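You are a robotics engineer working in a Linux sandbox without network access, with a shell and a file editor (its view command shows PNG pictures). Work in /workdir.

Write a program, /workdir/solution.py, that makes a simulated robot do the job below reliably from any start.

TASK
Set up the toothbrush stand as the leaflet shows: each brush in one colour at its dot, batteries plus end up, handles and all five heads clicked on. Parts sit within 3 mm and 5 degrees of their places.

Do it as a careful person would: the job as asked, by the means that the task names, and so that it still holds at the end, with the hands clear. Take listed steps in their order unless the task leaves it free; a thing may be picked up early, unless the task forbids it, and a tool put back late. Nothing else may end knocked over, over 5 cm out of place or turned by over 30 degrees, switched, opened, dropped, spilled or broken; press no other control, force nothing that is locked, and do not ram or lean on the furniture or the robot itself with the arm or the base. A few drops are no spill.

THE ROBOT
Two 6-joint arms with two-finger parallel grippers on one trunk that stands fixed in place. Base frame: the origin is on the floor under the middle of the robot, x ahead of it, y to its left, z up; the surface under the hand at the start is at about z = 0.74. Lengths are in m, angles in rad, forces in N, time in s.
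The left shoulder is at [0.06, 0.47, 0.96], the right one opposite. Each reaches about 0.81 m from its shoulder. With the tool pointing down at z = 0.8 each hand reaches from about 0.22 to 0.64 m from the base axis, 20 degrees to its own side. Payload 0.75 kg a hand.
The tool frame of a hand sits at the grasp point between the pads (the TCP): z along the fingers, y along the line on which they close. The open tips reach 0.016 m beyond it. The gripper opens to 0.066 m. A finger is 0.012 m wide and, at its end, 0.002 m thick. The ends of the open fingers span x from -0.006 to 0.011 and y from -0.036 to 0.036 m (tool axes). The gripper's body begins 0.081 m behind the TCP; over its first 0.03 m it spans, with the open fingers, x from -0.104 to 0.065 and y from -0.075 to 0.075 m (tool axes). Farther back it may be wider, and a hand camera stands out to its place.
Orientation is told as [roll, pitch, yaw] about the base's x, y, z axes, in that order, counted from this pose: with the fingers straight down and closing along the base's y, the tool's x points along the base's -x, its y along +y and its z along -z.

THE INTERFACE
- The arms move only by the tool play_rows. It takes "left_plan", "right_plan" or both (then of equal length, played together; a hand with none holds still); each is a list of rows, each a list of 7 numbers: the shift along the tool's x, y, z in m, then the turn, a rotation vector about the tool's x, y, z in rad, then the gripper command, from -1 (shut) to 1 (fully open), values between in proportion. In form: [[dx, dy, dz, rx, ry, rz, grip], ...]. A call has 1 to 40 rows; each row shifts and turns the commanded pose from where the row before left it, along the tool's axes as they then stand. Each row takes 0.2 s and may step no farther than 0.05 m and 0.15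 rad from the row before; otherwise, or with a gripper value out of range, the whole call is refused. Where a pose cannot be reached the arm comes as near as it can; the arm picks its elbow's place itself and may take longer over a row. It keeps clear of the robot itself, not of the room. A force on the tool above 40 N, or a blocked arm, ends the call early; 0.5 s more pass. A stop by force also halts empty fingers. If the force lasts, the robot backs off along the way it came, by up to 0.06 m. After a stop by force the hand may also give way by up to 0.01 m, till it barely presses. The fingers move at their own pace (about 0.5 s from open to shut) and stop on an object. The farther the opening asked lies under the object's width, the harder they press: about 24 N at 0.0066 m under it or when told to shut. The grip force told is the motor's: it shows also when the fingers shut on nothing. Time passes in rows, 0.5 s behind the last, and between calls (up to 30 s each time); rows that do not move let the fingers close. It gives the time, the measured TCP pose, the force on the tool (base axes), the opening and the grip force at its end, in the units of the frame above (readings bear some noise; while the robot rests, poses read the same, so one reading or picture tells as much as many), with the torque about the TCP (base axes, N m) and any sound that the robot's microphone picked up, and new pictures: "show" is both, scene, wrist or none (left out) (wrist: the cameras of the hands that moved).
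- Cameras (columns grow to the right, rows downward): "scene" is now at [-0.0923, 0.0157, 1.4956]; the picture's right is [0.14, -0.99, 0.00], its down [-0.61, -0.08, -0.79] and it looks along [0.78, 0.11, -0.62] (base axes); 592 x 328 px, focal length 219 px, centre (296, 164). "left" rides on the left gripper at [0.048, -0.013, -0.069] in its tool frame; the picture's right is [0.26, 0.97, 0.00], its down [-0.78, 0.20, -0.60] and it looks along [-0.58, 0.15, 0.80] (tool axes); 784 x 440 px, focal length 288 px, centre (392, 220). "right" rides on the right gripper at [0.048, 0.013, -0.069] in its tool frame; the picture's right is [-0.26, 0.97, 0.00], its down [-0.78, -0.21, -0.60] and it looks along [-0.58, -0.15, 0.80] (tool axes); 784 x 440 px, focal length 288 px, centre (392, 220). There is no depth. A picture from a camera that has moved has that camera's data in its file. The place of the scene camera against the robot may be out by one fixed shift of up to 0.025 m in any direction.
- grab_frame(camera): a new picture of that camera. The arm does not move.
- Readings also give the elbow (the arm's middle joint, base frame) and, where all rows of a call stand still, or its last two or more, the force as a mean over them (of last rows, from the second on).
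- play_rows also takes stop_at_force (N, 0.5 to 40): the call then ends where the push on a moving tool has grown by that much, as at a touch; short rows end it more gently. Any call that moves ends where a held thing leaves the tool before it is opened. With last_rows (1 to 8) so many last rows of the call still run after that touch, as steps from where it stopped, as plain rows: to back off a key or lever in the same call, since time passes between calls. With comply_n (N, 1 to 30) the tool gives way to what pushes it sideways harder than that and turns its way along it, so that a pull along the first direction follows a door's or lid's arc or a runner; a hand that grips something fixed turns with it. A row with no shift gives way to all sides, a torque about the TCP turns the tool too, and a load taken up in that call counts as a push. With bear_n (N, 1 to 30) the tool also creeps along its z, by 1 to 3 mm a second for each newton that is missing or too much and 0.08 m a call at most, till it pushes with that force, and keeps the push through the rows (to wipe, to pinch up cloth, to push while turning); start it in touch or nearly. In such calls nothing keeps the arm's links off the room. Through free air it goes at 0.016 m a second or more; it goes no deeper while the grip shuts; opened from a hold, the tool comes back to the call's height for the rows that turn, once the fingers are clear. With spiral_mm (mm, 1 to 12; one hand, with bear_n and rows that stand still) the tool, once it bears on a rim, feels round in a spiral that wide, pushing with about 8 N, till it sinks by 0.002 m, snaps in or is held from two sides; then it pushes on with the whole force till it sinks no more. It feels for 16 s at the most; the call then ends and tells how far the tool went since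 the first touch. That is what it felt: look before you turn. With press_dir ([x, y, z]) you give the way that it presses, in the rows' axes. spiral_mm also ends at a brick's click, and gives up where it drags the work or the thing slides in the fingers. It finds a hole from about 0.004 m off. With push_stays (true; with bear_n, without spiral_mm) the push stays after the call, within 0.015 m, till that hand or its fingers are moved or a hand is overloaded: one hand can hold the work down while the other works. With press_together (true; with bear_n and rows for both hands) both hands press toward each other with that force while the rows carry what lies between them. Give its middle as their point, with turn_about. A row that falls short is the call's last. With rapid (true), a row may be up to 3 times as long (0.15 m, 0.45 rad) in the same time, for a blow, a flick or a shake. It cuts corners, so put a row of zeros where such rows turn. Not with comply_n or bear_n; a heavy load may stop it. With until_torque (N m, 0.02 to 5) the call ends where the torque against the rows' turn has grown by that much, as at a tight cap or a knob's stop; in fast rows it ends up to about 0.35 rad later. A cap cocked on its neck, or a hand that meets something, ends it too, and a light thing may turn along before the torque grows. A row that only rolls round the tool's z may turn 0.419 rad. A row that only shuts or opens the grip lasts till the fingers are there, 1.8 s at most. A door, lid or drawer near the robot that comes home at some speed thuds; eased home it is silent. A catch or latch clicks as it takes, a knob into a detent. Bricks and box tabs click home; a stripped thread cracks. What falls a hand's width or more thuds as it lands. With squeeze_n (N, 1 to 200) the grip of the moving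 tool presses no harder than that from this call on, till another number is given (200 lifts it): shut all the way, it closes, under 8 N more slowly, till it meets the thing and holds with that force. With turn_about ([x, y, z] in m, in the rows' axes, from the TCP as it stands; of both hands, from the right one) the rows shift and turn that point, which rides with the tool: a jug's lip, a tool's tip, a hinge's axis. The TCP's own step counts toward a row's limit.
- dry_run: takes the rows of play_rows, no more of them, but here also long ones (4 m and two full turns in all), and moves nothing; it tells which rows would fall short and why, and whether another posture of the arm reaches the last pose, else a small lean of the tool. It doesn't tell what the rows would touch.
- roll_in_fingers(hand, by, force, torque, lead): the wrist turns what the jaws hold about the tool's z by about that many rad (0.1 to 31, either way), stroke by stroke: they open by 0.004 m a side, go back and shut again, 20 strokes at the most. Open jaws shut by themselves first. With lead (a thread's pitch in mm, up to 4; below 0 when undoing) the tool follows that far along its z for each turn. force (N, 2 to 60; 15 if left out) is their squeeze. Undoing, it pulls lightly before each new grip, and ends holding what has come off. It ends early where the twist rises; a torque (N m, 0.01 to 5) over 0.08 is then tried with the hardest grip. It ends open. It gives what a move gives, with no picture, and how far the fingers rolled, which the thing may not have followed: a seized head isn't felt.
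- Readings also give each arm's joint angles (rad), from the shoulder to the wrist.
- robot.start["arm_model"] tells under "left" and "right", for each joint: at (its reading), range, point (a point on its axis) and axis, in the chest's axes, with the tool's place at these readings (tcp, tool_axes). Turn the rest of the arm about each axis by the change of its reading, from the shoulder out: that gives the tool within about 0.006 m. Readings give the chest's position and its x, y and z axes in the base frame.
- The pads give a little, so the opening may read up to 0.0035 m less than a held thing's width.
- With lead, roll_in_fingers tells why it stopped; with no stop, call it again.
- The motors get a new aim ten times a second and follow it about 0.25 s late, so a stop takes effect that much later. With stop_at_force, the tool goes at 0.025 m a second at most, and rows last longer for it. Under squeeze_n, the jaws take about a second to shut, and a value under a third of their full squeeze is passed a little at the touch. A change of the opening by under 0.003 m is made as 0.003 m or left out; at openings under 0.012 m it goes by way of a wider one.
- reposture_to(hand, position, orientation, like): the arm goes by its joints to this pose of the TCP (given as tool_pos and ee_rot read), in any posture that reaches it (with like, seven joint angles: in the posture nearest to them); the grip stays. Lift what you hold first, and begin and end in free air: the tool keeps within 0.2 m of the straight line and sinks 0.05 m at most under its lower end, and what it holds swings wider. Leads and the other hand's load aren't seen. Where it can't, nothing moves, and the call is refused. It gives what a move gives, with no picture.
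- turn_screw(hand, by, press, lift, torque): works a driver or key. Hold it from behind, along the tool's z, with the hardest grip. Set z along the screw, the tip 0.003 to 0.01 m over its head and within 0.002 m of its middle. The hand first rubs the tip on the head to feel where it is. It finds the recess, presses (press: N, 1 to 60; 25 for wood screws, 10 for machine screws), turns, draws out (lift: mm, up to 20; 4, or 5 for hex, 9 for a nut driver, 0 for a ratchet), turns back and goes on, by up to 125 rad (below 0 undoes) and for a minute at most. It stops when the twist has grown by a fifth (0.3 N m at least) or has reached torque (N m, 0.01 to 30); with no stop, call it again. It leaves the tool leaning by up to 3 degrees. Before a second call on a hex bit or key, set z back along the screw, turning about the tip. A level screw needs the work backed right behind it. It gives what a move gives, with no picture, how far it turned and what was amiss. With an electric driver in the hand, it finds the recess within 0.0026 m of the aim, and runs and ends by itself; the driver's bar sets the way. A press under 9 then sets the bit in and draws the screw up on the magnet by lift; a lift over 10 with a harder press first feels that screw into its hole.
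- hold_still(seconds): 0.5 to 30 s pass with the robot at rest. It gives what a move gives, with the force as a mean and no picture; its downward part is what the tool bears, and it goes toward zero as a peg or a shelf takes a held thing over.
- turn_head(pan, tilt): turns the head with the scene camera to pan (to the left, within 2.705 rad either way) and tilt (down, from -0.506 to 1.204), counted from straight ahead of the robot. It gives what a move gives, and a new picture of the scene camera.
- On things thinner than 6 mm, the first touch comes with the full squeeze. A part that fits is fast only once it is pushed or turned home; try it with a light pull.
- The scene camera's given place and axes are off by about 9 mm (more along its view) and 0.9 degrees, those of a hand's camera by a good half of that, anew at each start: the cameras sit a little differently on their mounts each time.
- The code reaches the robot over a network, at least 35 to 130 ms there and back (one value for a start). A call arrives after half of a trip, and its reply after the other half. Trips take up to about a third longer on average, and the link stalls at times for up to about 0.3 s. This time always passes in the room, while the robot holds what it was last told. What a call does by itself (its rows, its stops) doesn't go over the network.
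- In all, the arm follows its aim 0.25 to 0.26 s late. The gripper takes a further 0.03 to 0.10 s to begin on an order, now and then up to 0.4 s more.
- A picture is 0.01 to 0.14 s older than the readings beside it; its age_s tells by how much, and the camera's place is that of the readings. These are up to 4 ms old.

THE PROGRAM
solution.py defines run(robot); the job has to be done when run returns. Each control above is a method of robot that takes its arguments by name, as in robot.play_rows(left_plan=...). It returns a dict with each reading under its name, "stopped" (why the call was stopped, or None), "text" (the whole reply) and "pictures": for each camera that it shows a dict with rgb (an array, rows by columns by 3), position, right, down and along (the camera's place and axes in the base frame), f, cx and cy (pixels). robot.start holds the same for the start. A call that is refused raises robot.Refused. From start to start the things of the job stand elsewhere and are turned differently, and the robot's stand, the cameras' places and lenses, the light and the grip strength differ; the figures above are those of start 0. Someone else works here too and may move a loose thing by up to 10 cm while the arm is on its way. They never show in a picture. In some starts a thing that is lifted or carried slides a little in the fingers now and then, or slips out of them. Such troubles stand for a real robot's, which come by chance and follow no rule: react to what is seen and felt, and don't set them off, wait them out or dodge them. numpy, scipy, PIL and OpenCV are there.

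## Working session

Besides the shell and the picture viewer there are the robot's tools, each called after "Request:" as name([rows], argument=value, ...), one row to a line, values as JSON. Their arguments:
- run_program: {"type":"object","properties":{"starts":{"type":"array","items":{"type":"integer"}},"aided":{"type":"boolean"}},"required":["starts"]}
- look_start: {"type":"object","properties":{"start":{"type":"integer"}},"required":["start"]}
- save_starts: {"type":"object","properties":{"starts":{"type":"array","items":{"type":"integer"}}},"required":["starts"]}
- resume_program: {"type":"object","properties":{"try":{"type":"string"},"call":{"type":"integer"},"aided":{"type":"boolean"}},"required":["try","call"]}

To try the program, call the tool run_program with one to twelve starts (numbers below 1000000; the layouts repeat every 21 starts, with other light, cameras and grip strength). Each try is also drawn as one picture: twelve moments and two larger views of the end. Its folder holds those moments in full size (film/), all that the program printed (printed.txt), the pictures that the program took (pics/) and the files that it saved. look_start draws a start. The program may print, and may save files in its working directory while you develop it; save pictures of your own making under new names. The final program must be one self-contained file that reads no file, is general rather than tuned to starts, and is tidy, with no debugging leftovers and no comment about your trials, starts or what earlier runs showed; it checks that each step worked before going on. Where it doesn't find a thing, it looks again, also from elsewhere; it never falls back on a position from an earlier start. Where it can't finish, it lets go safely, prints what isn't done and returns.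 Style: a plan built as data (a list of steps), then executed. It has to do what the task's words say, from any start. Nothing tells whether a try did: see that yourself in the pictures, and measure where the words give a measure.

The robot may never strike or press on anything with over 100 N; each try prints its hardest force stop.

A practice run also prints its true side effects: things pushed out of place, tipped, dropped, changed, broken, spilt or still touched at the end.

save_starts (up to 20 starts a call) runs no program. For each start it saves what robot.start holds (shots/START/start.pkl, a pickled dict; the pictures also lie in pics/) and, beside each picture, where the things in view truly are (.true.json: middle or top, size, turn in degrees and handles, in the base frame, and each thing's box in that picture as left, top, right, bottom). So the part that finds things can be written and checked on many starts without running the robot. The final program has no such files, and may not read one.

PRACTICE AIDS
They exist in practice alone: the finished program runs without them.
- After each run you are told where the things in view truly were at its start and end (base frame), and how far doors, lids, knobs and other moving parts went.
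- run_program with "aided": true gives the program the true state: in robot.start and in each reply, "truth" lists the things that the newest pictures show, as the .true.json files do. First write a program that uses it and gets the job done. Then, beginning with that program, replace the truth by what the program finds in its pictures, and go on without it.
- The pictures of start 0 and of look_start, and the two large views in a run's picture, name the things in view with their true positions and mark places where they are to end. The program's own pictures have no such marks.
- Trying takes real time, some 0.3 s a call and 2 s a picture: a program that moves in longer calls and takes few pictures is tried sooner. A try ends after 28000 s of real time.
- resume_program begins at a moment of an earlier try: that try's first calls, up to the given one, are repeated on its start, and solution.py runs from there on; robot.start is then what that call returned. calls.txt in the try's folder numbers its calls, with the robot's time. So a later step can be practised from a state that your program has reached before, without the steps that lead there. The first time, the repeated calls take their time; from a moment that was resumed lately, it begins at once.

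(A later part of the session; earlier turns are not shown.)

```bash
cd /workdir; cat src/65_eyes.py src/70_grasps.py
```

```text
# ---------------------------------------------------------- finding things

HANDLE_HOLES = [level(x * MM, 58 * MM, 6 * MM) for x in (-56, 0, 56)]
HEAD_PEGS = [level(x * MM, 30 * MM, 12 * MM) for x in (-80, -40, 0, 40, 80)]
RING_POSTS = [level(x * MM, -25 * MM, 20 * MM) for x in (-56, 0, 56)]
ROUND = ("case", "battery", "ring", "cup")
SLIM = ("battery", "handle", "head")
RESTING = doubt((6, 6, 2), (0.4, 0.4, 12))
# Height of the patch of colour by which a part is first noticed.
PATCH_HEIGHT = {"battery": 35 * MM, "handle": 12 * MM, "tube": 68 * MM, "head": 30 * MM}
AROUND = np.array([X, Y, -X, -Y]) * 7 * MM


def patch_of(part):
    return Z * PATCH_HEIGHT.get(part.kind, part.shape.middle[2])


def resting_poses(part, fallen):
    """Poses about the origin in which a part can rest: upright, or else fallen over."""
    if not fallen:
        yaws = [0] if part.kind in ROUND else range(0, 360 if part.kind != "hood" else 180, 30)
        return [level(0, 0, 0, yaw * DEG) for yaw in yaws]
    rolls = {"hood": (0, 90), "head": (90, 180, 270), "handle": (0, 90, 180, 270)}
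    poses, skin = [], part.shape.skin - part.shape.middle
    for roll in rolls.get(part.kind, (0,)):
        leans = [turn(X * pitch * DEG) @ turn(Z * roll * DEG) for pitch in range(80, 101)]
        lean = max(leans, key=lambda rotation: (skin @ rotation[2]).min())
        poses += [frame(rotation=turn(Z * yaw * DEG) @ lean) for yaw in range(0, 360, 20)]
    poses.append(frame(rotation=turn(X * np.pi)))
    return [shifted(pose, -Z * (part.shape.skin @ pose[2, :3]).min()) for pose in poses]


class Eyes:
    """Keeps the workplace's map true to the pictures."""

    def __init__(self, place):
        self.place = place
        self.calibration = Calibration(place.hands)

    def first_glance(self):
        """Places stand and leaflet roughly, from the head's camera."""
        place = self.place
        picture = place.robot.turn_head(pan=0.0, tilt=0.8)["pictures"]["scene"]
        axes = np.array([picture["right"], picture["down"], picture["along"]]).T
        view = View(picture, frame(picture["position"], Rotation.from_matrix(axes).as_matrix()),
                    np.ones(3) * WHITE)
        self.find_leaflet([view])
        ground = Ground((0.1, 0.9), (-0.55, 0.6), 0.008)
        white = ground.evidence([view], "white", TABLE + 0.02)
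        _, x, y, yaw = ground.best_place([(white, slab_pattern(STAND, 0.035))],
                                         np.arange(0, 180, 4) * DEG, 0.24)
        place.stand.pose = level(x, y, TABLE, yaw)

    def find_leaflet(self, views):
        def foot_line(points):
            across, back = np.abs(points[..., 0]), points[..., 1]
            return ((across < 0.21) * (np.abs(back - 0.07) < 0.07) * 1.0
                    - (across < 0.21) * (np.abs(back + 0.02) < 0.02) * 2.0
                    - (np.abs(across - 0.27) < 0.04) * (np.abs(back) < 0.03))

        ground = Ground((0.45, 1.15), (-0.7, 0.8), 0.008)
        _, x, y, yaw = ground.best_place([(ground.evidence(views, "white", TABLE), foot_line)],
                                         np.arange(-135, -44, 3) * DEG, 0.32)
        self.place.leaflet.pose = level(x, y, TABLE, yaw)

    def spot_stand(self, view, shift, swing, flips=(0,)):
        """Fits the stand in a view, within about a shift and a swing of where it was."""
        stand, top = self.place.stand, TABLE + STAND_TOP * MM
        ground = Ground(*(stand.pose[:2, 3:] + np.array([-1, 1]) * (shift + 0.22)), 0.004)
        layers = [(ground.evidence([view], "white", top), slab_pattern(STAND))] * 3
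        layers += [(np.maximum(ground.evidence([view], colour, top), 0),
                    spot_pattern(SOCKET_X[colour] * MM, -29 * MM, 6 * MM)) for colour in COLOURS]
        yaws = yaw_of(stand.pose) + np.arange(-swing, swing + DEG, 3 * DEG)
        fits = []
        for flip in flips:
            _, x, y, yaw = ground.best_place(layers, yaws + flip, 0.22)
            fits += [fit(stand.at(level(x, y, TABLE, yaw)), [view], doubt(20, 4), reach,
                         self.place.things(stand)) for reach in (12, 24)]
        fits = [found for found in fits if found.match > 0.6 and found.agreeing(COLOURS) > 0.6]
        return max(fits, key=lambda found: found.match, default=None)

    @staticmethod
    def balance(view, pose):
        """Takes the stand's top for the camera's white."""
        points = carry(pose, np.array([(x, y, STAND_TOP) for x in range(-180, 181, 6)
                                       for y in (-38, 38)]) * MM)
        pixels = view.pixels(points[view.shows(points)])
        rgb = sample(view.raw, pixels).astype(float)
        rgb = rgb[(rgb.max(1) < 250) & (sample(view.map("white"), pixels) > 0.5)]
        if len(rgb) > 15:
            tint = np.median(rgb / rgb.mean(1, keepdims=True), axis=0)
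            view.hand.white += 0.3 * (tint * np.percentile(rgb.mean(1), 75) - view.hand.white)

    def calibrate(self):
        """Looks at the stand from many postures of both arms; gives the views."""
        place, calibration, views = self.place, self.calibration, []
        for hand in place.hands:
            tools = place.viewpoints(hand, place.stand.middle, (0.23, 0.28, 0.33))
            tools = list(calibration.telling(hand, tools, place.stand.middle, 10))
            while tools:
                nearest = np.abs(hand.arm.joints(np.array(tools)) - hand.joints).max(1).argmin()
                views.append(place.look_from(hand, tools.pop(nearest)))
                found = self.spot_stand(views[-1], 0.05, 12 * DEG, (0, np.pi))
                if found:
                    if not calibration.places:
                        calibration.new_place(found.pose)
                    calibration.add(views[-1], found)
                    self.balance(views[-1], found.pose)
                    place.stand.pose = calibration.place
            calibration.note_fingers(hand, [view for view in views if view.hand is hand])
        if len(calibration.sightings) < 6:
            raise Trouble("the stand was not found")
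        for reach in (14, 7, 4):
            calibration.solve()
            place.stand.pose, calibration.sightings = calibration.place, []
            views = [view.hand.view(view.picture, view.reading, view.opening) for view in views]
            for view in views:
                found = fit(place.stand, [view], doubt(reach / 2, reach / 12), reach)
                if found.match > 0.6:
                    calibration.note(view, found)
        calibration.solve()
        place.stand.pose = calibration.place
        return [view.hand.view(view.picture, view.reading, view.opening) for view in views]

    def views_of(self, thing, views, count=3):
        """The views that show a thing best."""
        others = self.place.things(thing)
        near = [view for view in views if view.shows(thing.middle[None])[0]]

        def cost(view):
            end_on = angle_between(view.eye - thing.middle, thing.pose[:3, 2]) < 20 * DEG
            return length(view.eye - thing.middle) * (1 + (end_on and thing.kind in SLIM))

        return sorted(sorted(near, key=cost)[:2 * count], key=lambda view: cost(view)
                      / (0.05 + Outline(view, thing, others).share))[:count]

    def confirm(self, thing, views, prior=RESTING):
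        """Fits a thing to its best views; gives how well they bear it out, and its pose."""
        near, things = self.views_of(thing, views), self.place.things()
        if not near:
            return 0, thing.pose
        pose = fit(thing, near, prior, 8, things).pose
        fits = [fit(thing.at(pose), [view], doubt(2.5, 1), 5, things) for view in near]
        merits = [found.merit(thing) for found in fits]
        counts = np.array([found.count for found in fits])
        return merits @ counts / (counts.sum() + 10), pose

    def table(self, cell, around=None):
        """A map of what the hands can reach, or of the part of it around a point."""
        ground = Ground((0.18, 0.85), (-0.72, 0.8), cell)
        ground.open = np.min([length(ground.xy - hand.arm.shoulder[:2])
                              for hand in self.place.hands], axis=0) < 0.82
        if around is not None:
            ground.open &= length(ground.xy - around[:2]) < 0.17
        if self.place.leaflet.pose is not None:
            across, back, _ = localise(self.place.leaflet.pose, ground.at(TABLE)).transpose(2, 0, 1)
            ground.open &= (back < 0.01) | (np.abs(across) > 0.2)
        return ground

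    def chart_table(self, views):
        """Notes the rectangle of the table's top."""
        ground = Ground((0.1, 0.7), (-0.9, 0.95), 0.01)
        top = ground.evidence(views, "table", TABLE) > 0.3
        top = cv2.morphologyEx(top.astype(np.uint8), cv2.MORPH_OPEN, disc(2))
        _, labels, stats, _ = cv2.connectedComponentsWithStats(
            cv2.morphologyEx(top, cv2.MORPH_CLOSE, disc(3)))
        top = labels == 1 + stats[1:, 4].argmax()
        self.table_top = cv2.convexHull(ground.xy[top].astype(np.float32))

    def on_table(self, ground):
        return np.array([[cv2.pointPolygonTest(self.table_top, point, True) > 0.05
                          for point in row] for row in ground.xy.tolist()])

    def refind_stand(self):
        """Finds the stand after it was slid, with both cameras."""
        place, calibration, fresh = self.place, self.calibration, True
        for hand in sorted(place.hands, key=lambda hand: hand.parked):
            tools = place.viewpoints(hand, place.stand.middle, (0.22, 0.27))
            for tool in calibration.telling(hand, tools, place.stand.middle, 2):
                view = place.look_from(hand, tool)
                found = self.spot_stand(view, 0.05, (30 if fresh else 6) * DEG)
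                if found:
                    if fresh:
                        calibration.new_place(found.pose)
                    calibration.add(view, found)
                    place.stand.pose, fresh = calibration.place, False
        if fresh:
            raise Trouble("the stand was not found")

    def search(self, part, where):
        part.pose = None
        if not (self.survey([], where) or self.survey([])):
            raise Trouble(f"the {part.name} was not found")

    def find_board(self, board, seats, kind, views):
        """Finds a board by its wood and its filled seats, and the coloured parts in those."""
        place, ground = self.place, self.table(0.004)
        wood = ground.evidence(views, "wood", TABLE + board.shape.height) * ground.open
        for other in place.things(board):
            wood[other.distance(ground.at(TABLE + 0.01)) < 0] = -1
        parts = [part for part in place.parts if part.kind == kind and not part.seated
                 and part not in [hand.load for hand in place.hands]]

        def spots(points):
            away = np.min([length(points[..., :2] - seat[:2, 3]) for seat in seats], axis=0)
            return (away < 0.028) * 0.25 - (away < 0.012) * 1.25

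        layers = [(wood, slab_pattern(board.shape))] * 2 + [(wood, spots)] * bool(parts)
        score, x, y, yaw = ground.best_place(layers, np.arange(0, 360, 3) * DEG, 0.15)
        if score < 0.3:
            return

        def sign(part, pose):
            return evidence(views, part.colour, carry(pose, patch_of(part) + AROUND)).sum()

        pose = max((level(x, y, TABLE, yaw + flip) for flip in (0, np.pi)), key=lambda pose: sum(
            max(sign(part, pose @ seat) for seat in seats) for part in parts))
        board.pose = self.confirm(board.at(pose), views, doubt((3, 3, 1), (0.2, 0.2, 2)))[1]
        for part in parts:
            pose = max((board.pose @ seat for seat in seats), key=lambda pose: sign(part, pose))
            part.merit, pose = self.confirm(part.at(pose), views, doubt((4, 4, 1), (0.2, 0.2, 2)))
            part.pose = pose if part.merit > 0.3 else None

    def floor(self, points):
        """Height of the table, or of a board or the stand, under points."""
        heights = np.full(points.shape[:-1], TABLE)
        for thing in self.place.things():
            if thing.kind in ("board", "stand"):
                heights[thing.distance(points * [1, 1, 0] + Z * (TABLE + MM)) < 0] += thing.shape.height
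        return heights

    def hunches(self, colour, height, views, around):
        """Unexplained points, at a height over the floor, that show a colour from all sides."""
        ground = self.table(0.004, around)
        points = ground.at(self.floor(ground.at(TABLE)) + height)
        signs = np.full(ground.open.shape, -1, np.float32)
        views = [copy.copy(view) for view in views]
        for view in views:
            known = np.zeros_like(view.free)
            for thing in self.place.things():
                if thing.colour == colour and thing.kind != "stand":
                    view.hull(carry(thing.pose, thing.shape.skin), known)
            view.free = view.free & (1 - cv2.dilate(known, disc(4)))
        signs[ground.open] = evidence(views, colour, points[ground.open])
        likely = signs > -0.6
        for thing in self.place.things():
            signs[likely] -= 2 * (thing.distance(points[likely]) < 0.005)
        signs = cv2.GaussianBlur(np.maximum(signs, -1), (0, 0), 1)
        for _ in range(4):
            peak = np.unravel_index(signs.argmax(), signs.shape)
            if signs[peak] < -0.5:
                return
            away = length(points - points[peak])
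            weights = np.maximum(signs - signs[peak] + 0.3, 0) * (away < 0.04)
            yield np.tensordot(weights, points, 2) / weights.sum()
            signs[away < 0.025] = -1

    def find_part(self, part, views, around=None):
        """Looks for a part, upright or fallen, wherever its colour shows."""
        best, things = (0.33 if part.kind == "battery" else 0.42, None), self.place.things()
        for fallen in (False, True):
            poses = resting_poses(part, fallen)
            prior = doubt((8, 8, 2), (3, 3, 15)) if fallen else RESTING
            for point in self.hunches(part.colour, carry(poses[0], patch_of(part))[2], views, around):
                guesses = [part.at(shifted(pose, (point - carry(pose, patch_of(part))) * [1, 1, 0]
                                           + Z * self.floor(point))) for pose in poses]
                near = self.views_of(guesses[0], views, 2)
                fits = [fit(guess, near, prior, 8, things) for guess in guesses if near]
                for rough in sorted(fits, key=lambda found: -found.match)[:3]:
                    merit, pose = self.confirm(part.at(rough.pose), views, prior)
                    merit -= 0.05 * fallen
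                    if merit > best[0] and all(thing.distance(part.at(pose).middle) > 0
                                               for thing in things):
                        best = (merit, pose)
                if best[0] > 0.62:
                    break
            if best[0] > 0.62:
                break
        part.merit, part.pose = best
        if part.kind == "tube" and part.pose is not None:
            self.read_tube(part, views)

    def read_tube(self, tube, views):
        """Turns the tube's pose so that its print lies on the front."""
        print_area = np.array([(x, -9, z) for x in range(-6, 7) for z in range(52, 72)]) * MM
        sides = []
        for pose in (tube.pose, tube.pose @ level(0, 0, 0, np.pi)):
            points, inks = carry(pose, print_area), []
            for view in views:
                if (angle_between(view.eye - tube.middle, -pose[:3, 1]) < 65 * DEG
                        and length(view.eye - tube.middle) < 0.45 and view.shows(points).all()
                        and not hidden(points[::37], view.eye, self.place.things(tube)).any()):
                    rgb = sample(view.rgb, view.pixels(points))
                    inks.append(np.std(rgb[:, 1] / (rgb[:, 0] + 0.02)))
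            sides.append((np.median(inks) if inks else 0.045, pose))
        tube.inks = [side[0] for side in sides]
        tube.pose = max(sides, key=lambda side: side[0])[1]

    def missing(self):
        held = [hand.load for hand in self.place.hands]
        return [part for part in self.place.parts if part.pose is None and part not in held]

    def interpret(self, views, around):
        """Finds what it can of the things whose places are not known."""
        place = self.place
        if place.handle_board.pose is None:
            self.find_board(place.handle_board, HANDLE_HOLES, "handle", views)
        if place.peg_board.pose is None:
            self.find_board(place.peg_board, RING_POSTS, "ring", views)
            if place.peg_board.pose is not None:
                heads = [part for part in self.missing() if part.kind == "head"]
                for head, peg in zip(heads, HEAD_PEGS):
                    head.pose = place.peg_board.pose @ peg
        for part in self.missing():
            self.find_part(part, views, around)

    def survey(self, views, around=None):
        """Looks over the table, more closely each round, till every thing is found."""
        place, views = self.place, list(views)
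        grid = Ground((0.27, 0.82), (-0.66, 0.76), 0.03).xy.reshape(-1, 2)
        cells = np.c_[grid, np.full(len(grid), TABLE + 0.03)]
        cells = cells[np.min([length(grid - hand.arm.shoulder[:2]) for hand in place.hands], 0) < 0.8]
        if around is not None:
            cells = cells[length(cells[:, :2] - around[:2]) < 0.16]
        spots = cells[np.all(np.round(cells[:, :2] / 0.03) % (4 if around is None else 2) == 0, 1)]

        def seen(view, limit):
            return (view.shows(cells) & (length(cells - view.eye) < limit)
                    & ~hidden(cells, view.eye, place.things()))

        for limit, times in ((0.42, 1), (0.36, 2), (0.30, 3)):
            options = []
            for hand in place.hands:
                probe = copy.copy(hand.open_view)
                for spot in spots:
                    for tool in place.viewpoints(hand, spot, [limit - 0.1], swings=(-50, 0, 50)):
                        probe.pose = tool @ hand.mount
                        options.append((hand, tool, seen(probe, limit)))
            count = sum(seen(view, limit).astype(int) for view in views) + np.zeros(len(cells))
            chosen = []
            while options:
                gains = [(shown & (count < times)).sum() for _, _, shown in options]
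                if max(gains) < 4:
                    break
                chosen.append(options.pop(int(np.argmax(gains))))
                count += chosen[-1][2]
            for hand, tool, _ in sorted(chosen, key=lambda o: (o[0].parked, o[0].side, o[1][1, 3])):
                views.append(place.look_from(hand, tool))
            if around is None:
                self.find_leaflet(views)
                self.chart_table(views)
            self.interpret(views[::-1], around)
            if not self.missing():
                return True
        return False



# ---------------------------------------------------------- choosing grasps

PINCH = np.array([3.7, 0, 10]) * MM
FINGERTIP = np.array([3.7, 0, 15.7]) * MM
TILTS = np.array([-45, -30, -15, 0, 8, 16, 24, 32, 40, 48, 56]) * DEG
AZIMUTHS = np.arange(0, 360, 10) * DEG
JAW_MARGIN = 5 * MM
# Grips of each kind, best first: height, width (mm), and for a flat place the
# azimuth of the tool (degrees, or half a turn from that).
GRIPS = {"case": [(30, 26, None)],
         "battery": [(47, 14.3, None), (30, 14.3, None)],
         "handle": [(68, 24, None)],
         "ring": [(7.7, 21.6, None)],
         "head": [(24, 12.1, None), (36, 10.2, None), (48, 8.2, None)],
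         "hood": [(70, 40, 90)],
         "tube": [(98, 8.2, 0), (32, 28, None)],
         "cup": [(64, 55.9, None)]}
RELAY = {"head": 1.0, "ring": 0.6, "tube": 0.1}
SQUEEZE = {"hood": 12, "tube": 10, "cup": 10}


@dataclass
class Move:
    """One hand takes a part by a grasp (the tool in the part's frame) to a pose."""
    hand: Hand
    grasp: np.ndarray
    width: float
    goal: np.ndarray
    cost: float


def stand_off(part, grasp):
    """How far the tool backs out along its fingers to be well clear of the part."""
    skin = localise(grasp, part.shape.skin)
    between = np.abs(skin[:, 0] - PINCH[0]) < 0.03
    return 0.028 - skin[between, 2].min(initial=0)


class Grasps:
    """Rates all ways to hold a part, by hand, grip, tilt and azimuth."""

    def __init__(self, place, part):
        self.place, self.part, self.grips = place, part, GRIPS[part.kind]
        self.tools = np.array([[[tool_pose(Z * height * MM, azimuth, tilt) @ frame(-PINCH)
                                 for azimuth in AZIMUTHS] for tilt in TILTS]
                               for height, _, _ in self.grips])
        self.own = np.zeros(self.tools.shape[:3])
        for number, (_, width, azimuth) in enumerate(self.grips):
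            gaps = place.clearance(self.tools[number].reshape(-1, 4, 4), gripper_balls(width * MM),
                                   [part.at(np.eye(4))], table=False)
            fits = gaps.reshape(len(TILTS), -1) > -1.5 * MM
            if azimuth is not None:
                fits &= np.abs(wrap(AZIMUTHS - azimuth * DEG, np.pi)) < DEG
            awkward = 0.3 * number + ((TILTS - 16 * DEG) / (50 * DEG)) ** 2 + 0.5 * (TILTS < 0)
            self.own[number] = np.where(fits, awkward[:, None], np.inf)

    def costs(self, pose, things):
        """What it costs to have the part in a pose, for every way to hold it."""
        costs = np.full((2, *self.own.shape), np.inf)
        things = [thing for thing in things
                  if length(thing.middle - pose[:3, 3]) < thing.shape.radius + 0.3]
        for side, hand in enumerate(self.place.hands):
            for number, (_, width, _) in enumerate(self.grips):
                tools = pose @ self.tools[number]
                leeway = np.minimum(hand.arm.leeway(tools.reshape(-1, 4, 4)),
                                    hand.arm.leeway(shifted(tools, Z * 0.04).reshape(-1, 4, 4)))
                leeway = leeway.reshape(tools.shape[:2])
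                live = (leeway > 0.03) & np.isfinite(self.own[number])
                if not live.any():
                    continue
                tools, balls = tools[live], gripper_balls(width * MM + 2 * JAW_MARGIN)
                gaps = self.place.clearance(tools, balls, things)
                for shift in [*(Z * np.array([[0.02], [0.045], [0.075]])),
                              *(-tools[:, :3, 2] * np.array([[[0.02]], [[0.045]]]))]:
                    free = gaps > 0
                    gaps[free] = np.minimum(gaps[free], self.place.clearance(
                        shifted(tools, shift)[free], balls, things))
                cost = (2.5 * ramp(gaps, 12 * MM, 0) ** 2 + 1.5 * ramp(leeway[live], 0.3, 0) ** 2
                        + self.own[number][live])
                costs[side, number][live] = np.where(gaps > 0.5 * MM, cost, np.inf)
        return costs

    def join(self, starts, ends, goal, turns):
        """The cheapest move between two cost tables, the goal turned by any of some steps."""
        totals = np.array([starts + np.roll(ends, -steps, axis=-1) for steps in turns])
        choice, side, *way = np.unravel_index(totals.argmin(), totals.shape)
        return Move(self.place.hands[side], self.tools[tuple(way)], self.grips[way[0]][1] * MM,
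                    goal @ level(0, 0, 0, AZIMUTHS[turns[choice]]), totals.min())

    def turns(self):
        """The azimuth steps by which the part may be turned without a difference."""
        count = len(AZIMUTHS)
        return (range(count) if self.part.kind in ROUND
                else (0, count // 2) if self.part.kind == "hood" else (0,))

    def plan(self, goal, spots):
        """The moves that bring the part to a goal: directly, or by way of one of the spots."""
        things, anyhow = self.place.things(self.part), range(len(AZIMUTHS))
        starts, ends = self.costs(self.part.pose, things), self.costs(goal, things)
        best = [self.join(starts, ends, goal, self.turns())]
        for spot in spots if best[0].cost > 4 else ():
            middles = self.costs(spot, things)
            for steps in (0,) if self.part.kind in ROUND else anyhow:
                there = np.roll(middles, -steps, axis=-1)
                moves = [self.join(starts, there, spot @ level(0, 0, 0, AZIMUTHS[steps]),
                                   anyhow if self.part.kind in ROUND else (0,)),
                         self.join(there, ends, goal, self.turns())]
                if sum(move.cost for move in moves) + 1 < sum(move.cost for move in best):
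                    best = moves
        return best
```

```bash
cd /workdir; cat src/75_plan.py src/78_slide.py src/80_work.py; cat tools/x5.py tools/x_log.py
```

```text
# ----------------------------------------------------------------- the plan

@dataclass
class Step:
    """One part onto its base (the stand, or the last part of a kind in that socket).

    Heights are in mm: z is that of the part's foot on the base; it has to come
    from higher by depth, and its fit is close over the last entry of that.
    """
    kind: str
    socket: str
    base: str
    z: float
    depth: float
    entry: float
    clicks: bool = False
    y: float = 0

    @property
    def seat(self):
        x = SOCKET_X[self.socket] if self.base == "stand" else 0
        return level(x * MM, self.y * MM, self.z * MM)


PLAN = [*(Step("case", colour, "stand", 10, 17, 17) for colour in COLOURS),
        *(Step("battery", colour, "case", 8, 36, 36) for colour in COLOURS),
        *(Step("handle", colour, "case", 36, 22, 8, clicks=True) for colour in COLOURS),
        *(Step("ring", colour, "handle", 82, 26, 7) for colour in COLOURS),
        *(Step("head", colour, "handle", 89, 19, 19, clicks=True) for colour in COLOURS),
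        *(Step("head", "hood", "stand", 22, 16.5, 16.5, clicks=True, y=y) for y in (PEG_Y, -PEG_Y)),
        Step("hood", "hood", "stand", 22, 72, 5),
        Step("tube", "tube", "stand", 13, 14, 14),
        Step("cup", "cup", "stand", 19, 8, 8)]


def finished(stand):
    """Each step's part as it will stand in the end."""
    parts, tops, result = kit(), {}, []
    for step in PLAN:
        part = next(part for part in parts if part.kind == step.kind and part.pose is None)
        part.pose = tops.get((step.base, step.socket), stand.pose) @ step.seat
        tops[step.kind, step.socket] = part.pose
        result.append(part)
    return result


# --------------------------------------------------------- sliding the stand

# Walls of the stand that the jaws can pinch: x, y, the tool's azimuth, width
# and how deep the fingertips go (mm and degrees).
WALLS = [(-128, 0, 90, 28.4, 8), (-17.5, 0, 90, 27.4, 8), (181.4, 0, 90, 17.2, 6),
         (146, 34.6, 0, 15.7, 6), (146, -34.6, 0, 15.7, 6)]
FRICTION_RADIUS = 0.14
STRIDE = 0.02


@dataclass
class Drag:
    """Strokes that slide the stand, each as (wall, its poses on the way)."""
    cost: float
    end: np.ndarray
    strokes: list
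    swept: frozenset


def levels(places):
    """Poses on the table for rows of (x, y, yaw)."""
    poses = np.zeros((*places.shape[:-1], 4, 4)) + np.eye(4)
    cos, sin = np.cos(places[..., 2]), np.sin(places[..., 2])
    poses[..., :2, :2] = np.stack([cos, -sin, sin, cos], -1).reshape(*cos.shape, 2, 2)
    poses[..., :2, 3], poses[..., 2, 3] = places[..., :2], TABLE
    return poses


def wall_grasps(wall):
    x, y, azimuth, _, depth = wall
    return np.array([tool_pose(np.array([x, y, STAND_TOP - depth + 2.5 * np.sin(tilt * DEG)]) * MM,
                               (azimuth + flip) * DEG, tilt * DEG) @ frame(-FINGERTIP)
                     for tilt in (12, 0, 24) for flip in (0, 180)])


class Slider:
    """Finds where the stand has to be for the hands to do all steps, and a way there."""

    def __init__(self, place):
        self.place, self.rated = place, {}
        self.grasps = {part.kind: Grasps(place, part) for part in kit()}

    def stretch(self, pose):
        """A quick measure of how far the arms have to reach with the stand in a pose."""
        far = {name: [length(carry(pose, X * x * MM)[:2] - hand.arm.shoulder[:2])
                      for hand in self.place.hands] for name, x in SOCKET_X.items()}
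        over = [min(far["tube"]) - 0.58, min(far["cup"]) - 0.62, min(far["hood"]) - 0.58,
                *(far[colour][0] - 0.68 for colour in COLOURS),
                *(far[colour][1] - 0.69 for colour in COLOURS)]
        return 12 * np.maximum(over, 0).sum()

    def trouble(self, pose):
        """What the steps would cost beyond the usual with the stand in a pose."""
        stand = self.place.stand.at(pose)
        parts, total = finished(stand), 0
        fixtures = [stand, *(thing for thing in self.place.things() if thing.kind == "leaflet")]
        for number in (18, 17, 19, 16, 12, 14, 0, 2, 6, 8, 9):
            part = parts[number]
            costs = self.grasps[part.kind].costs(part.pose, fixtures + parts[:number])
            costs = costs.reshape(2, -1).min(1)
            sources = [other.middle for other in self.place.things() if other.kind == part.kind]
            nearer = int(np.mean(sources, axis=0)[1] < 0.1) if sources else 0
            total += max(0, min(costs[nearer], costs.min() + RELAY.get(part.kind, 0.2)) - 0.6)
            if total > 9:
                break
        return total

    def strokes(self, drag):
        """The drags that are one straight pull on one wall longer."""
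        things = self.place.things(self.place.stand)
        outlines = [carry(thing.pose, thing.shape.skin[thing.shape.skin[:, 2] < 0.05][::4]
                          if thing.upright else thing.shape.skin[::4]) for thing in things]
        ways = np.array([turn(Z * angle * DEG)[:2, 0] for angle in range(0, 360, 15)])
        for wall in WALLS:
            places, path = np.tile(drag.end, (len(ways), 1)), []
            for _ in range(9):
                path.append(places)
                arm = levels(places)[:, :2, :2] @ np.array(wall[:2]) * MM
                spin = ((arm[:, 0] * ways[:, 1] - arm[:, 1] * ways[:, 0])
                        / (FRICTION_RADIUS ** 2 + (arm ** 2).sum(1)))
                places = places + STRIDE * np.c_[ways - spin[:, None] * arm[:, ::-1] * [-1, 1], spin]
            path = np.stack(path, 1)
            poses = levels(path)
            tools = poses[:, :, None] @ wall_grasps(wall)
            reached = np.array([hand.arm.leeway(tools.reshape(-1, 4, 4)).reshape(tools.shape[:3])
                                for hand in self.place.hands]) > 0.15
            fine = np.logical_and.accumulate(reached & (length(tools[..., :2, 3]) > 0.24), axis=2)
            fine = fine.any((0, 3)) & (path[..., 0] - 0.19 * np.abs(np.cos(path[..., 2])) > 0.2)
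            fine &= path[..., 0] > 0.35
            hits = []
            for thing, outline in zip(things, outlines):
                local = (outline[:, :2] - path[:, :, None, :2]) @ poses[:, :, :2, :2]
                gaps = length(np.maximum(np.abs(local) - STAND.high[:2], 0)).min(-1)
                hits.append(np.logical_or.accumulate(gaps < np.minimum(gaps[:, :1] - MM, 0.016), 1))
                if thing.kind in ("board", "leaflet"):
                    fine &= ~hits[-1]
            for way, count in zip(*np.nonzero(np.logical_and.accumulate(fine, axis=1))):
                swept = drag.swept | {thing for thing, hit in zip(things, hits) if hit[way, count]}
                if count > 1:
                    yield Drag(drag.cost + 0.25 + 0.04 * count + 0.4 * len(swept - drag.swept),
                               path[way, count], [*drag.strokes, (wall, poses[way, :count + 1])],
                               swept)

    def hold(self, stroke, things):
        """The hand and grasp that clear the things best during a stroke, with the gap."""
        wall, poses = stroke
        best, balls = (-1, None, None), gripper_balls(wall[3] * MM + 2 * JAW_MARGIN)
        for hand, grasp in itertools.product(self.place.hands, wall_grasps(wall)):
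            tools = poses @ grasp
            if hand.arm.leeway(tools).min() > 0.15:
                tools = np.array([*tools, *shifted(tools[[0, -1]], Z * 0.04)])
                gap = min(self.place.clearance(tools, balls, things, table=False).min(), 0.02)
                if gap > best[0]:
                    best = (gap, hand, grasp)
        return best

    def plan(self):
        """The best drag of up to three strokes, which may be none."""
        stand = self.place.stand
        start = Drag(0, np.r_[stand.pose[:2, 3], yaw_of(stand.pose)], [], frozenset())
        cells, fresh = {None: start}, [start]

        def promise(drag):
            return drag.cost + self.stretch(levels(drag.end))

        for _ in range(3):
            grown = {}
            for drag in (longer for drag in fresh for longer in self.strokes(drag)):
                cell = tuple(np.round(drag.end / (0.03, 0.03, 10 * DEG)))
                if cell not in cells or drag.cost < cells[cell].cost:
                    cells[cell] = grown[cell] = drag
            fresh = sorted(grown.values(), key=promise)[:120:3]
        best, rated = (self.trouble(stand.pose) - 0.3, start), 0
        for drag in sorted(cells.values(), key=promise):
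            if drag.cost >= best[0]:
                continue
            fixed = [thing for thing in self.place.things(stand) if thing not in drag.swept]
            if all(self.hold(stroke, fixed)[0] > 0.008 for stroke in drag.strokes):
                best = min(best, (drag.cost + self.trouble(levels(drag.end)), drag),
                           key=lambda choice: choice[0])
                rated += 1
                if rated > (25 if best[0] < 6 else 80):
                    break
        self.cost = best[0]
        return best[1]


# ------------------------------------------------------------ handling parts

IN_THE_FINGERS = ((2, 1, 2.5), (1.2, 4, 1.5))
HOVER = 4 * MM
STALLED = 4.5 * MM


class Lost(Trouble):
    """A part is not where the map has it."""

    def __init__(self, part, where):
        super().__init__(f"the {part.name} is not where it was")
        self.part, self.where = part, where


def steadied(prior, pose, axis, spread):
    """A prior that also holds the turn about one of a pose's axes to a spread (degrees)."""
    return prior + np.outer(*[np.r_[0, 0, 0, pose[:3, axis]] / (spread * DEG)] * 2)


class Fitter:
    """The skills of one pick and one placement."""

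    def __init__(self, place, eyes):
        self.place, self.eyes = place, eyes

    def sight(self, part, view, spread):
        """Puts a part on the map where a close view shows it."""
        others = self.place.things(part)
        board = next((thing for thing in others if thing.kind == "board"
                      and thing.distance(part.pose[:3, 3]) < 0.01), None)
        if board and part.upright:
            found = fit(board, [view], doubt(spread, (0.4, 0.4, 1.5)), 3 * spread, others + [part])
            NOTE("board", board, view, found, step_between(board.pose, found.pose))
            if found.match > 0.5:
                change = found.pose @ invert(board.pose)
                part.pose = change @ part.pose
                yaw = yaw_of(part.pose) + wrap(yaw_of(found.pose) - yaw_of(part.pose), np.pi / 2)
                part.pose = level(*part.pose[:3, 3], yaw)
                others = [change_of.at(change @ change_of.pose) for change_of in others]
                spread = 2
        prior = doubt((spread, spread, spread / 2), (0.7, 0.7, 0.2 if board else 6)
                      if part.upright else 4)
        found = fit(part, [view], prior, 4 * spread, others)
        NOTE("pre", part, view, found, step_between(part.pose, found.pose))
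        if found.merit(part) < 0.33 or found.count < 15:
            raise Lost(part, part.middle)
        if part.upright:
            straight = level(0, 0, 0, yaw_of(part.pose if part.kind in ROUND else found.pose))
            part.pose = shifted(straight, part.at(found.pose).middle - part.at(straight).middle)
        else:
            part.pose = found.pose

    def pick(self, part, move):
        place, hand = self.place, move.hand
        back = frame(-Z * stand_off(part, move.grasp))
        hand.jaw = FULL_OPEN
        place.travel(hand, part.pose @ move.grasp @ back @ frame(-Z * 0.01))
        for spread in (6, 2):
            tool, expected = part.pose @ move.grasp, part.middle
            hand.settle(tool @ back, tool[:3, 2], tries=1)
            self.sight(part, hand.look(), spread)
            if length(part.middle - expected) < 2.5 * MM:
                break
        tool = part.pose @ move.grasp
        hand.set_jaw(move.width + 2 * JAW_MARGIN)
        hand.slide(tool @ frame(-Z * 0.01), 0.008)
        hand.settle(tool, tool[:3, 2], MM)
        hold = invert(hand.tool) @ part.pose
        hand.set_jaw(0, SQUEEZE.get(part.kind, 200))
        print(" grip", (step_between(tool, hand.tool) * 1e3).round(1), round(hand.opening / MM, 1), hand.reply[hand.side + "_finger_force"])
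        hand.load, hand.hold = part, shifted(hold, -Y * hold[1, 3])
        hand.grip = hand.hold
        hand.slide(shifted(hand.goal, Z * 0.02), SLOW)
        hand.slide(shifted(hand.goal, Z * 0.02))
        self.see_load(hand, hand.look(), 14)

    def see_load(self, hand, view, reach):
        """Fits the held part, which tells how it lies in the fingers."""
        part, pose = hand.load, view.tool @ hand.grip
        lever = np.eye(6)
        lever[:3, 3:] = np.cross(np.eye(3), pose[:3, 3] - carry(view.tool, PINCH)).T
        prior = lever.T @ doubt(*IN_THE_FINGERS, view.tool) @ lever
        if part.kind in ("handle", "head"):
            prior = steadied(prior, pose, 2, 0.1)
        found = fit(part.at(pose), [view], prior, reach, guess=view.tool @ hand.hold)
        NOTE("held", part, view, found, step_between(hand.hold, invert(view.tool) @ found.pose))
        if hand.opening < 3 * MM or found.merit(part) < 0.2:
            hand.load = None
            raise Lost(part, view.tool[:3, 3])
        hand.hold = invert(view.tool) @ found.pose

    def see_base(self, view, base, spread, more):
        """Where the stand or a part on it is, as a view has it."""
        place = self.place
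        stand = place.stand.at(self.drift @ place.stand.pose)
        others = [thing.at(self.drift @ thing.pose) for thing in place.things(place.stand)]
        found = fit(stand, [view], doubt(spread, 0.4), 4 * spread, others + more)
        NOTE("stand", stand, view, found, step_between(stand.pose, found.pose))
        self.drift = found.pose @ invert(place.stand.pose)
        pose = self.drift @ base.pose
        if base is not place.stand:
            others = [thing.at(self.drift @ thing.pose) for thing in place.things(base)]
            found = fit(base.at(pose), [view], doubt((1, 1, 0.4), (0.7, 0.7, 0.1)), 8, others + more)
            NOTE("base", base, view, found, step_between(pose, found.pose))
            pose = found.pose
        return pose

    def aim(self, hand, base, seat, spread):
        """Looks, and gives the tool's pose that has the held part in its seat."""
        view = hand.look()
        self.see_load(hand, view, 2 * spread + 2)
        held = hand.load.at(view.tool @ hand.hold)
        target = self.see_base(view, base, spread, [held]) @ seat
        if held.kind in ROUND:
            target = target @ level(0, 0, 0, yaw_of(invert(target) @ held.pose))
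        miss = step_between(held.pose, target)
        print(" miss", (miss[:3] / MM).round(2), (miss[3:] / DEG).round(1))
        return target @ invert(hand.hold), miss

    def lower(self, hand, home, height, stride, steer):
        """Goes down a tool pose's upright line to a height; false if it stalls."""
        while hand.goal[2, 3] > home[2, 3] + height + 0.1 * MM:
            next_height = max(height, hand.goal[2, 3] - home[2, 3] - stride)
            ran = hand.slide(shifted(home, Z * next_height), SLOW)
            behind = hand.tool[2, 3] - hand.goal[2, 3]
            print(f"   {next_height / MM:.0f}:{(hand.tool[2, 3] - home[2, 3]) / MM:.1f}({hand.reply[hand.side + '_wrist_force'][2]:.0f})", ((hand.tool - home)[:2, 3] / MM).round(1), end="")
            if not ran or behind > STALLED:
                return False
            if steer:
                hand.learn(0.5)
        return True

    def insert(self, hand, base, step, goal):
        """Steers the held part over its seat and takes it down into it."""
        seat, depth, entry = invert(base.pose) @ goal, step.depth * MM, step.entry * MM
        home, self.drift = goal @ invert(hand.hold), np.eye(4)
        self.place.travel(hand, shifted(home, Z * (depth + 0.02)))
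        for attempt in range(5):
            hand.settle(shifted(home, Z * (depth + HOVER + 0.006 * (attempt == 0))),
                        tolerance=(0.5 if attempt else 2) * MM, tries=5)
            before = home
            home, miss = self.aim(hand, base, seat, 2 if attempt else 5)
            change = step_between(before, home)
            if attempt and length(change[:2]) < 0.6 * MM and length(change[3:]) < 1.5 * DEG:
                break
        if depth > entry:
            self.lower(hand, home, entry + HOVER, max(0.005, (depth - entry) / 4), True)
            home, miss = self.aim(hand, base, seat, 1.5)
        self.lower(hand, home, entry, 0.003, True)
        self.lower(hand, home, -0.006, 0.004, False)
        print()
        height = hand.tool[2, 3] - home[2, 3]
        hand.sounds = ""
        for force in (8, 14, 20, 26, 30) if step.clicks or height > 2 * MM else ():
            hand.push(-Z * force)
            print("   push", force, round((hand.tool[2, 3] - home[2, 3]) / MM, 1), hand.reply[hand.side + "_wrist_force"], hand.sounds, hand.reply["stopped"])
            if "snap" in hand.sounds or hand.reply["stopped"]:
                break
        hand.relax()
        self.aim(hand, base, seat, 1.5)

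    def set_down(self, hand, goal):
        home = goal @ invert(hand.hold)
        self.place.travel(hand, shifted(home, Z * 0.025))
        self.see_load(hand, hand.look(), 12)
        home = goal @ invert(hand.hold)
        hand.settle(shifted(home, Z * 0.008), tolerance=2 * MM)
        self.lower(hand, home, -0.01, 0.002, False)
        print()
        hand.relax()

    def release(self, hand, width):
        part, back = hand.load, frame(-Z * stand_off(hand.load, invert(hand.hold)))
        part.pose = hand.tool @ hand.hold
        hand.set_jaw(width + 2 * JAW_MARGIN)
        hand.load = None
        hand.slide(hand.goal @ back, 0.008)


class Job:
    """Carries out the plan."""

    def __init__(self, robot):
        self.place = Workplace(robot)
        self.eyes = Eyes(self.place)
        self.fitter = Fitter(self.place, self.eyes)
        self.tops = {}

    def spots(self, part, avoid=()):
        """Poses on free parts of the table where a part can wait."""
        place, ground = self.place, self.eyes.table(0.02)
        points = ground.at(TABLE)[ground.open & self.eyes.on_table(ground)]
        things = [*place.things(part), *avoid]
        room = np.min([length(points[:, None, :2] - thing.middle[:2])[:, 0]
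                       - thing.shape.high[:2].max() if thing in place.parts
                       else thing.distance(points + Z * 0.005) for thing in things], axis=0)
        reach = np.array([length(points[:, :2] - hand.arm.shoulder[:2]) for hand in place.hands])
        spots, room = [], room - part.shape.high[:2].max()
        for away in (reach.max(0), *np.maximum(np.abs(reach - 0.42), 0.08)):
            merit = np.where(room > 0.025, np.minimum(room, 0.1) - away, -np.inf)
            for _ in range(3):
                if merit.max() > -np.inf:
                    spots.append(level(*points[merit.argmax()]))
                    merit[length(points - spots[-1][:3, 3]) < 0.08] = -np.inf
        return spots

    def carry_out(self, part, move):
        self.fitter.pick(part, move)
        self.fitter.set_down(move.hand, move.goal)
        self.fitter.release(move.hand, move.width)
        part.pose = level(*part.pose[:3, 3], yaw_of(part.pose))

    def put_aside(self, part, avoid):
        grasps, things = Grasps(self.place, part), self.place.things(part)
        starts = grasps.costs(part.pose, things)
        move = min((grasps.join(starts, grasps.costs(spot, things), spot, range(len(AZIMUTHS)))
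                    for spot in self.spots(part, avoid)), key=lambda move: move.cost)
        if move.cost == np.inf:
            raise Trouble(f"the {part.name} cannot be moved out of the way")
        self.carry_out(part, move)

    def slide_stand(self):
        place, slider = self.place, Slider(self.place)
        for _ in range(8):
            drag = slider.plan()
            print("drag", round(slider.cost, 1), drag.end / [1, 1, DEG], [(s[0][:2], len(s[1])) for s in drag.strokes], [t.name for t in drag.swept])
            if not drag.strokes:
                return
            lane = [place.stand.at(pose) for _, poses in drag.strokes for pose in poses]
            for part in drag.swept:
                self.put_aside(part, lane)
            wall, poses = drag.strokes[0]
            _, hand, grasp = slider.hold(drag.strokes[0], place.things(place.stand))
            hand.jaw = wall[3] * MM + 2 * JAW_MARGIN
            place.travel(hand, shifted(poses[0] @ grasp, Z * 0.03))
            self.fitter.drift = np.eye(4)
            hand.settle(shifted(poses[0] @ grasp, Z * 0.02), tries=1)
            tool = self.fitter.see_base(hand.look(), place.stand, 5, []) @ grasp
            hand.settle(shifted(tool, Z * 0.012))
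            hand.slide(tool, SLOW)
            hand.set_jaw(0)
            print(" pinch", hand.opening, (hand.tool - tool)[:3, 3] * 1e3)
            path = [hand.arm.joints(shifted(pose @ grasp, tool[:3, 3] - (poses[0] @ grasp)[:3, 3]))
                    for pose in poses[1:]]
            commands = hand.commands(path, 0.006)
            hand.play(commands + commands[-1:] * 2)
            print(" dragged", hand.opening, step_between(hand.goal, hand.tool) * 1e3, hand.reply[hand.side + "_wrist_force"], hand.reply["stopped"])
            hand.relax()
            hand.set_jaw(wall[3] * MM + JAW_MARGIN)
            end = hand.tool @ invert(grasp)
            hand.slide(shifted(hand.goal, Z * 0.04), 0.008)
            place.stand.pose = level(*end[:2, 3], TABLE, yaw_of(end))
            print(" planned", poses[-1][:2, 3], yaw_of(poses[-1]) / DEG)
            self.eyes.refind_stand()
            print(" found", place.stand.pose[:2, 3], yaw_of(place.stand.pose) / DEG)

    def do(self, step):
        place, fitter = self.place, self.fitter
        base = self.tops.get((step.base, step.socket), place.stand)
        goal = base.pose @ step.seat
        parts = [part for part in place.parts if part.kind == step.kind and not part.seated
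                 and (part.colour not in COLOURS or part.colour == step.socket)]
        plans = [(Grasps(place, part).plan(goal, []), part) for part in parts]
        moves, part = min(plans, key=lambda plan: plan[0][0].cost)
        if moves[0].cost > 4:
            moves = Grasps(place, part).plan(goal, self.spots(part))
        print("STEP", step.kind, step.socket, [(m.hand.side, round(m.cost, 1), round(np.degrees(np.arccos(-m.grasp[2, 2]))), m.width) for m in moves])
        move = moves[0]
        if sum(move.cost for move in moves) == np.inf:
            raise Trouble(f"no way to bring the {part.name} to its place")
        if len(moves) > 1:
            self.carry_out(part, move)
            return False
        fitter.pick(part, move)
        fitter.insert(move.hand, base, step, move.goal)
        fitter.release(move.hand, move.width)
        part.pose, part.seated = goal, True
        self.tops[step.kind, step.socket] = part
        TRUTH(move.hand, part, place.stand)
        return True

    def keep_at(self, action, *arguments):
        for _ in range(6):
            try:
                if action(*arguments) is not False:
                    return
            except Lost as lost:
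                print("LOST", lost)
                self.eyes.search(lost.part, lost.where)
        raise Trouble("gave up")

    def run(self):
        for hand in self.place.hands:
            self.place.park(hand, directly=True)
        self.eyes.first_glance()
        print(self.eyes.survey(self.eyes.calibrate()))
        self.keep_at(self.slide_stand)
        for step in PLAN:
            self.keep_at(self.do, step)
        for hand in self.place.hands:
            self.place.park(hand)
def run(robot):
    robot=Recorder(robot);np.set_printoptions(precision=2,suppress=True,linewidth=190);job=Job(robot)
    try:job.run()
    finally:robot.save([(t.name,t.pose) for t in job.place.things()])
import pickle as _pk, time as _tm
class Recorder:
    def __init__(s,robot):
        s._r=robot;s.start=robot.start;s.Refused=robot.Refused;s.calls=[];REC.append(s);s.shot=None
    def __getattr__(s,name):
        def call(**k):
            r=getattr(s._r,name)(**k);s.calls.append((name,k,r));s.shot=len(s.calls)-1;return r
        return call
    def save(s,extra=None): _pk.dump((s.start,s.calls,(extra,NOTES)),open('log.pkl','wb'))

NOTES=[]
def NOTE(tag,thing,view,found,step):
    print(f'  {tag} {thing.name} m{found.match:.2f} n{found.count}',(step[:3]*1e3).round(1),(step[3:]/DEG).round(1))
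    NOTES.append((tag,thing.name,REC[0].shot,view.pose,view.tool,view.opening,view.hand.white.copy(),found.pose))
REC=[]
def told(r,name):
    return [(t['centre'],t['yaw'],t['tilt']) for t in r.get('truth') or [] if name(t['name'])]
def TRUTH(hand,part,stand):
    r=REC[0].grab_frame(camera=hand.side);T=r.get('truth') or []
    st=[t for t in T if 'stand' in t['name']]
    if not st:return
    S=level(*st[0]['centre'][:2],TABLE,st[0]['yaw']*DEG);want=localise(stand.pose,part.middle)
    c=[t for t in T if part.kind in t['name'] and 'board' not in t['name'] and (part.kind!='battery' or t['name']=='battery')]
    if not c:return
    t=min(c,key=lambda t:length(localise(S,np.array(t['centre']))-want))
    print('TRUE',t['name'],((localise(S,np.array(t['centre']))-want)*1e3).round(1),'yaw',wrap(t['yaw']-st[0]['yaw'],360),'tilt',t['tilt'],'stand',st[0]['centre'][:2],st[0]['yaw'])
```

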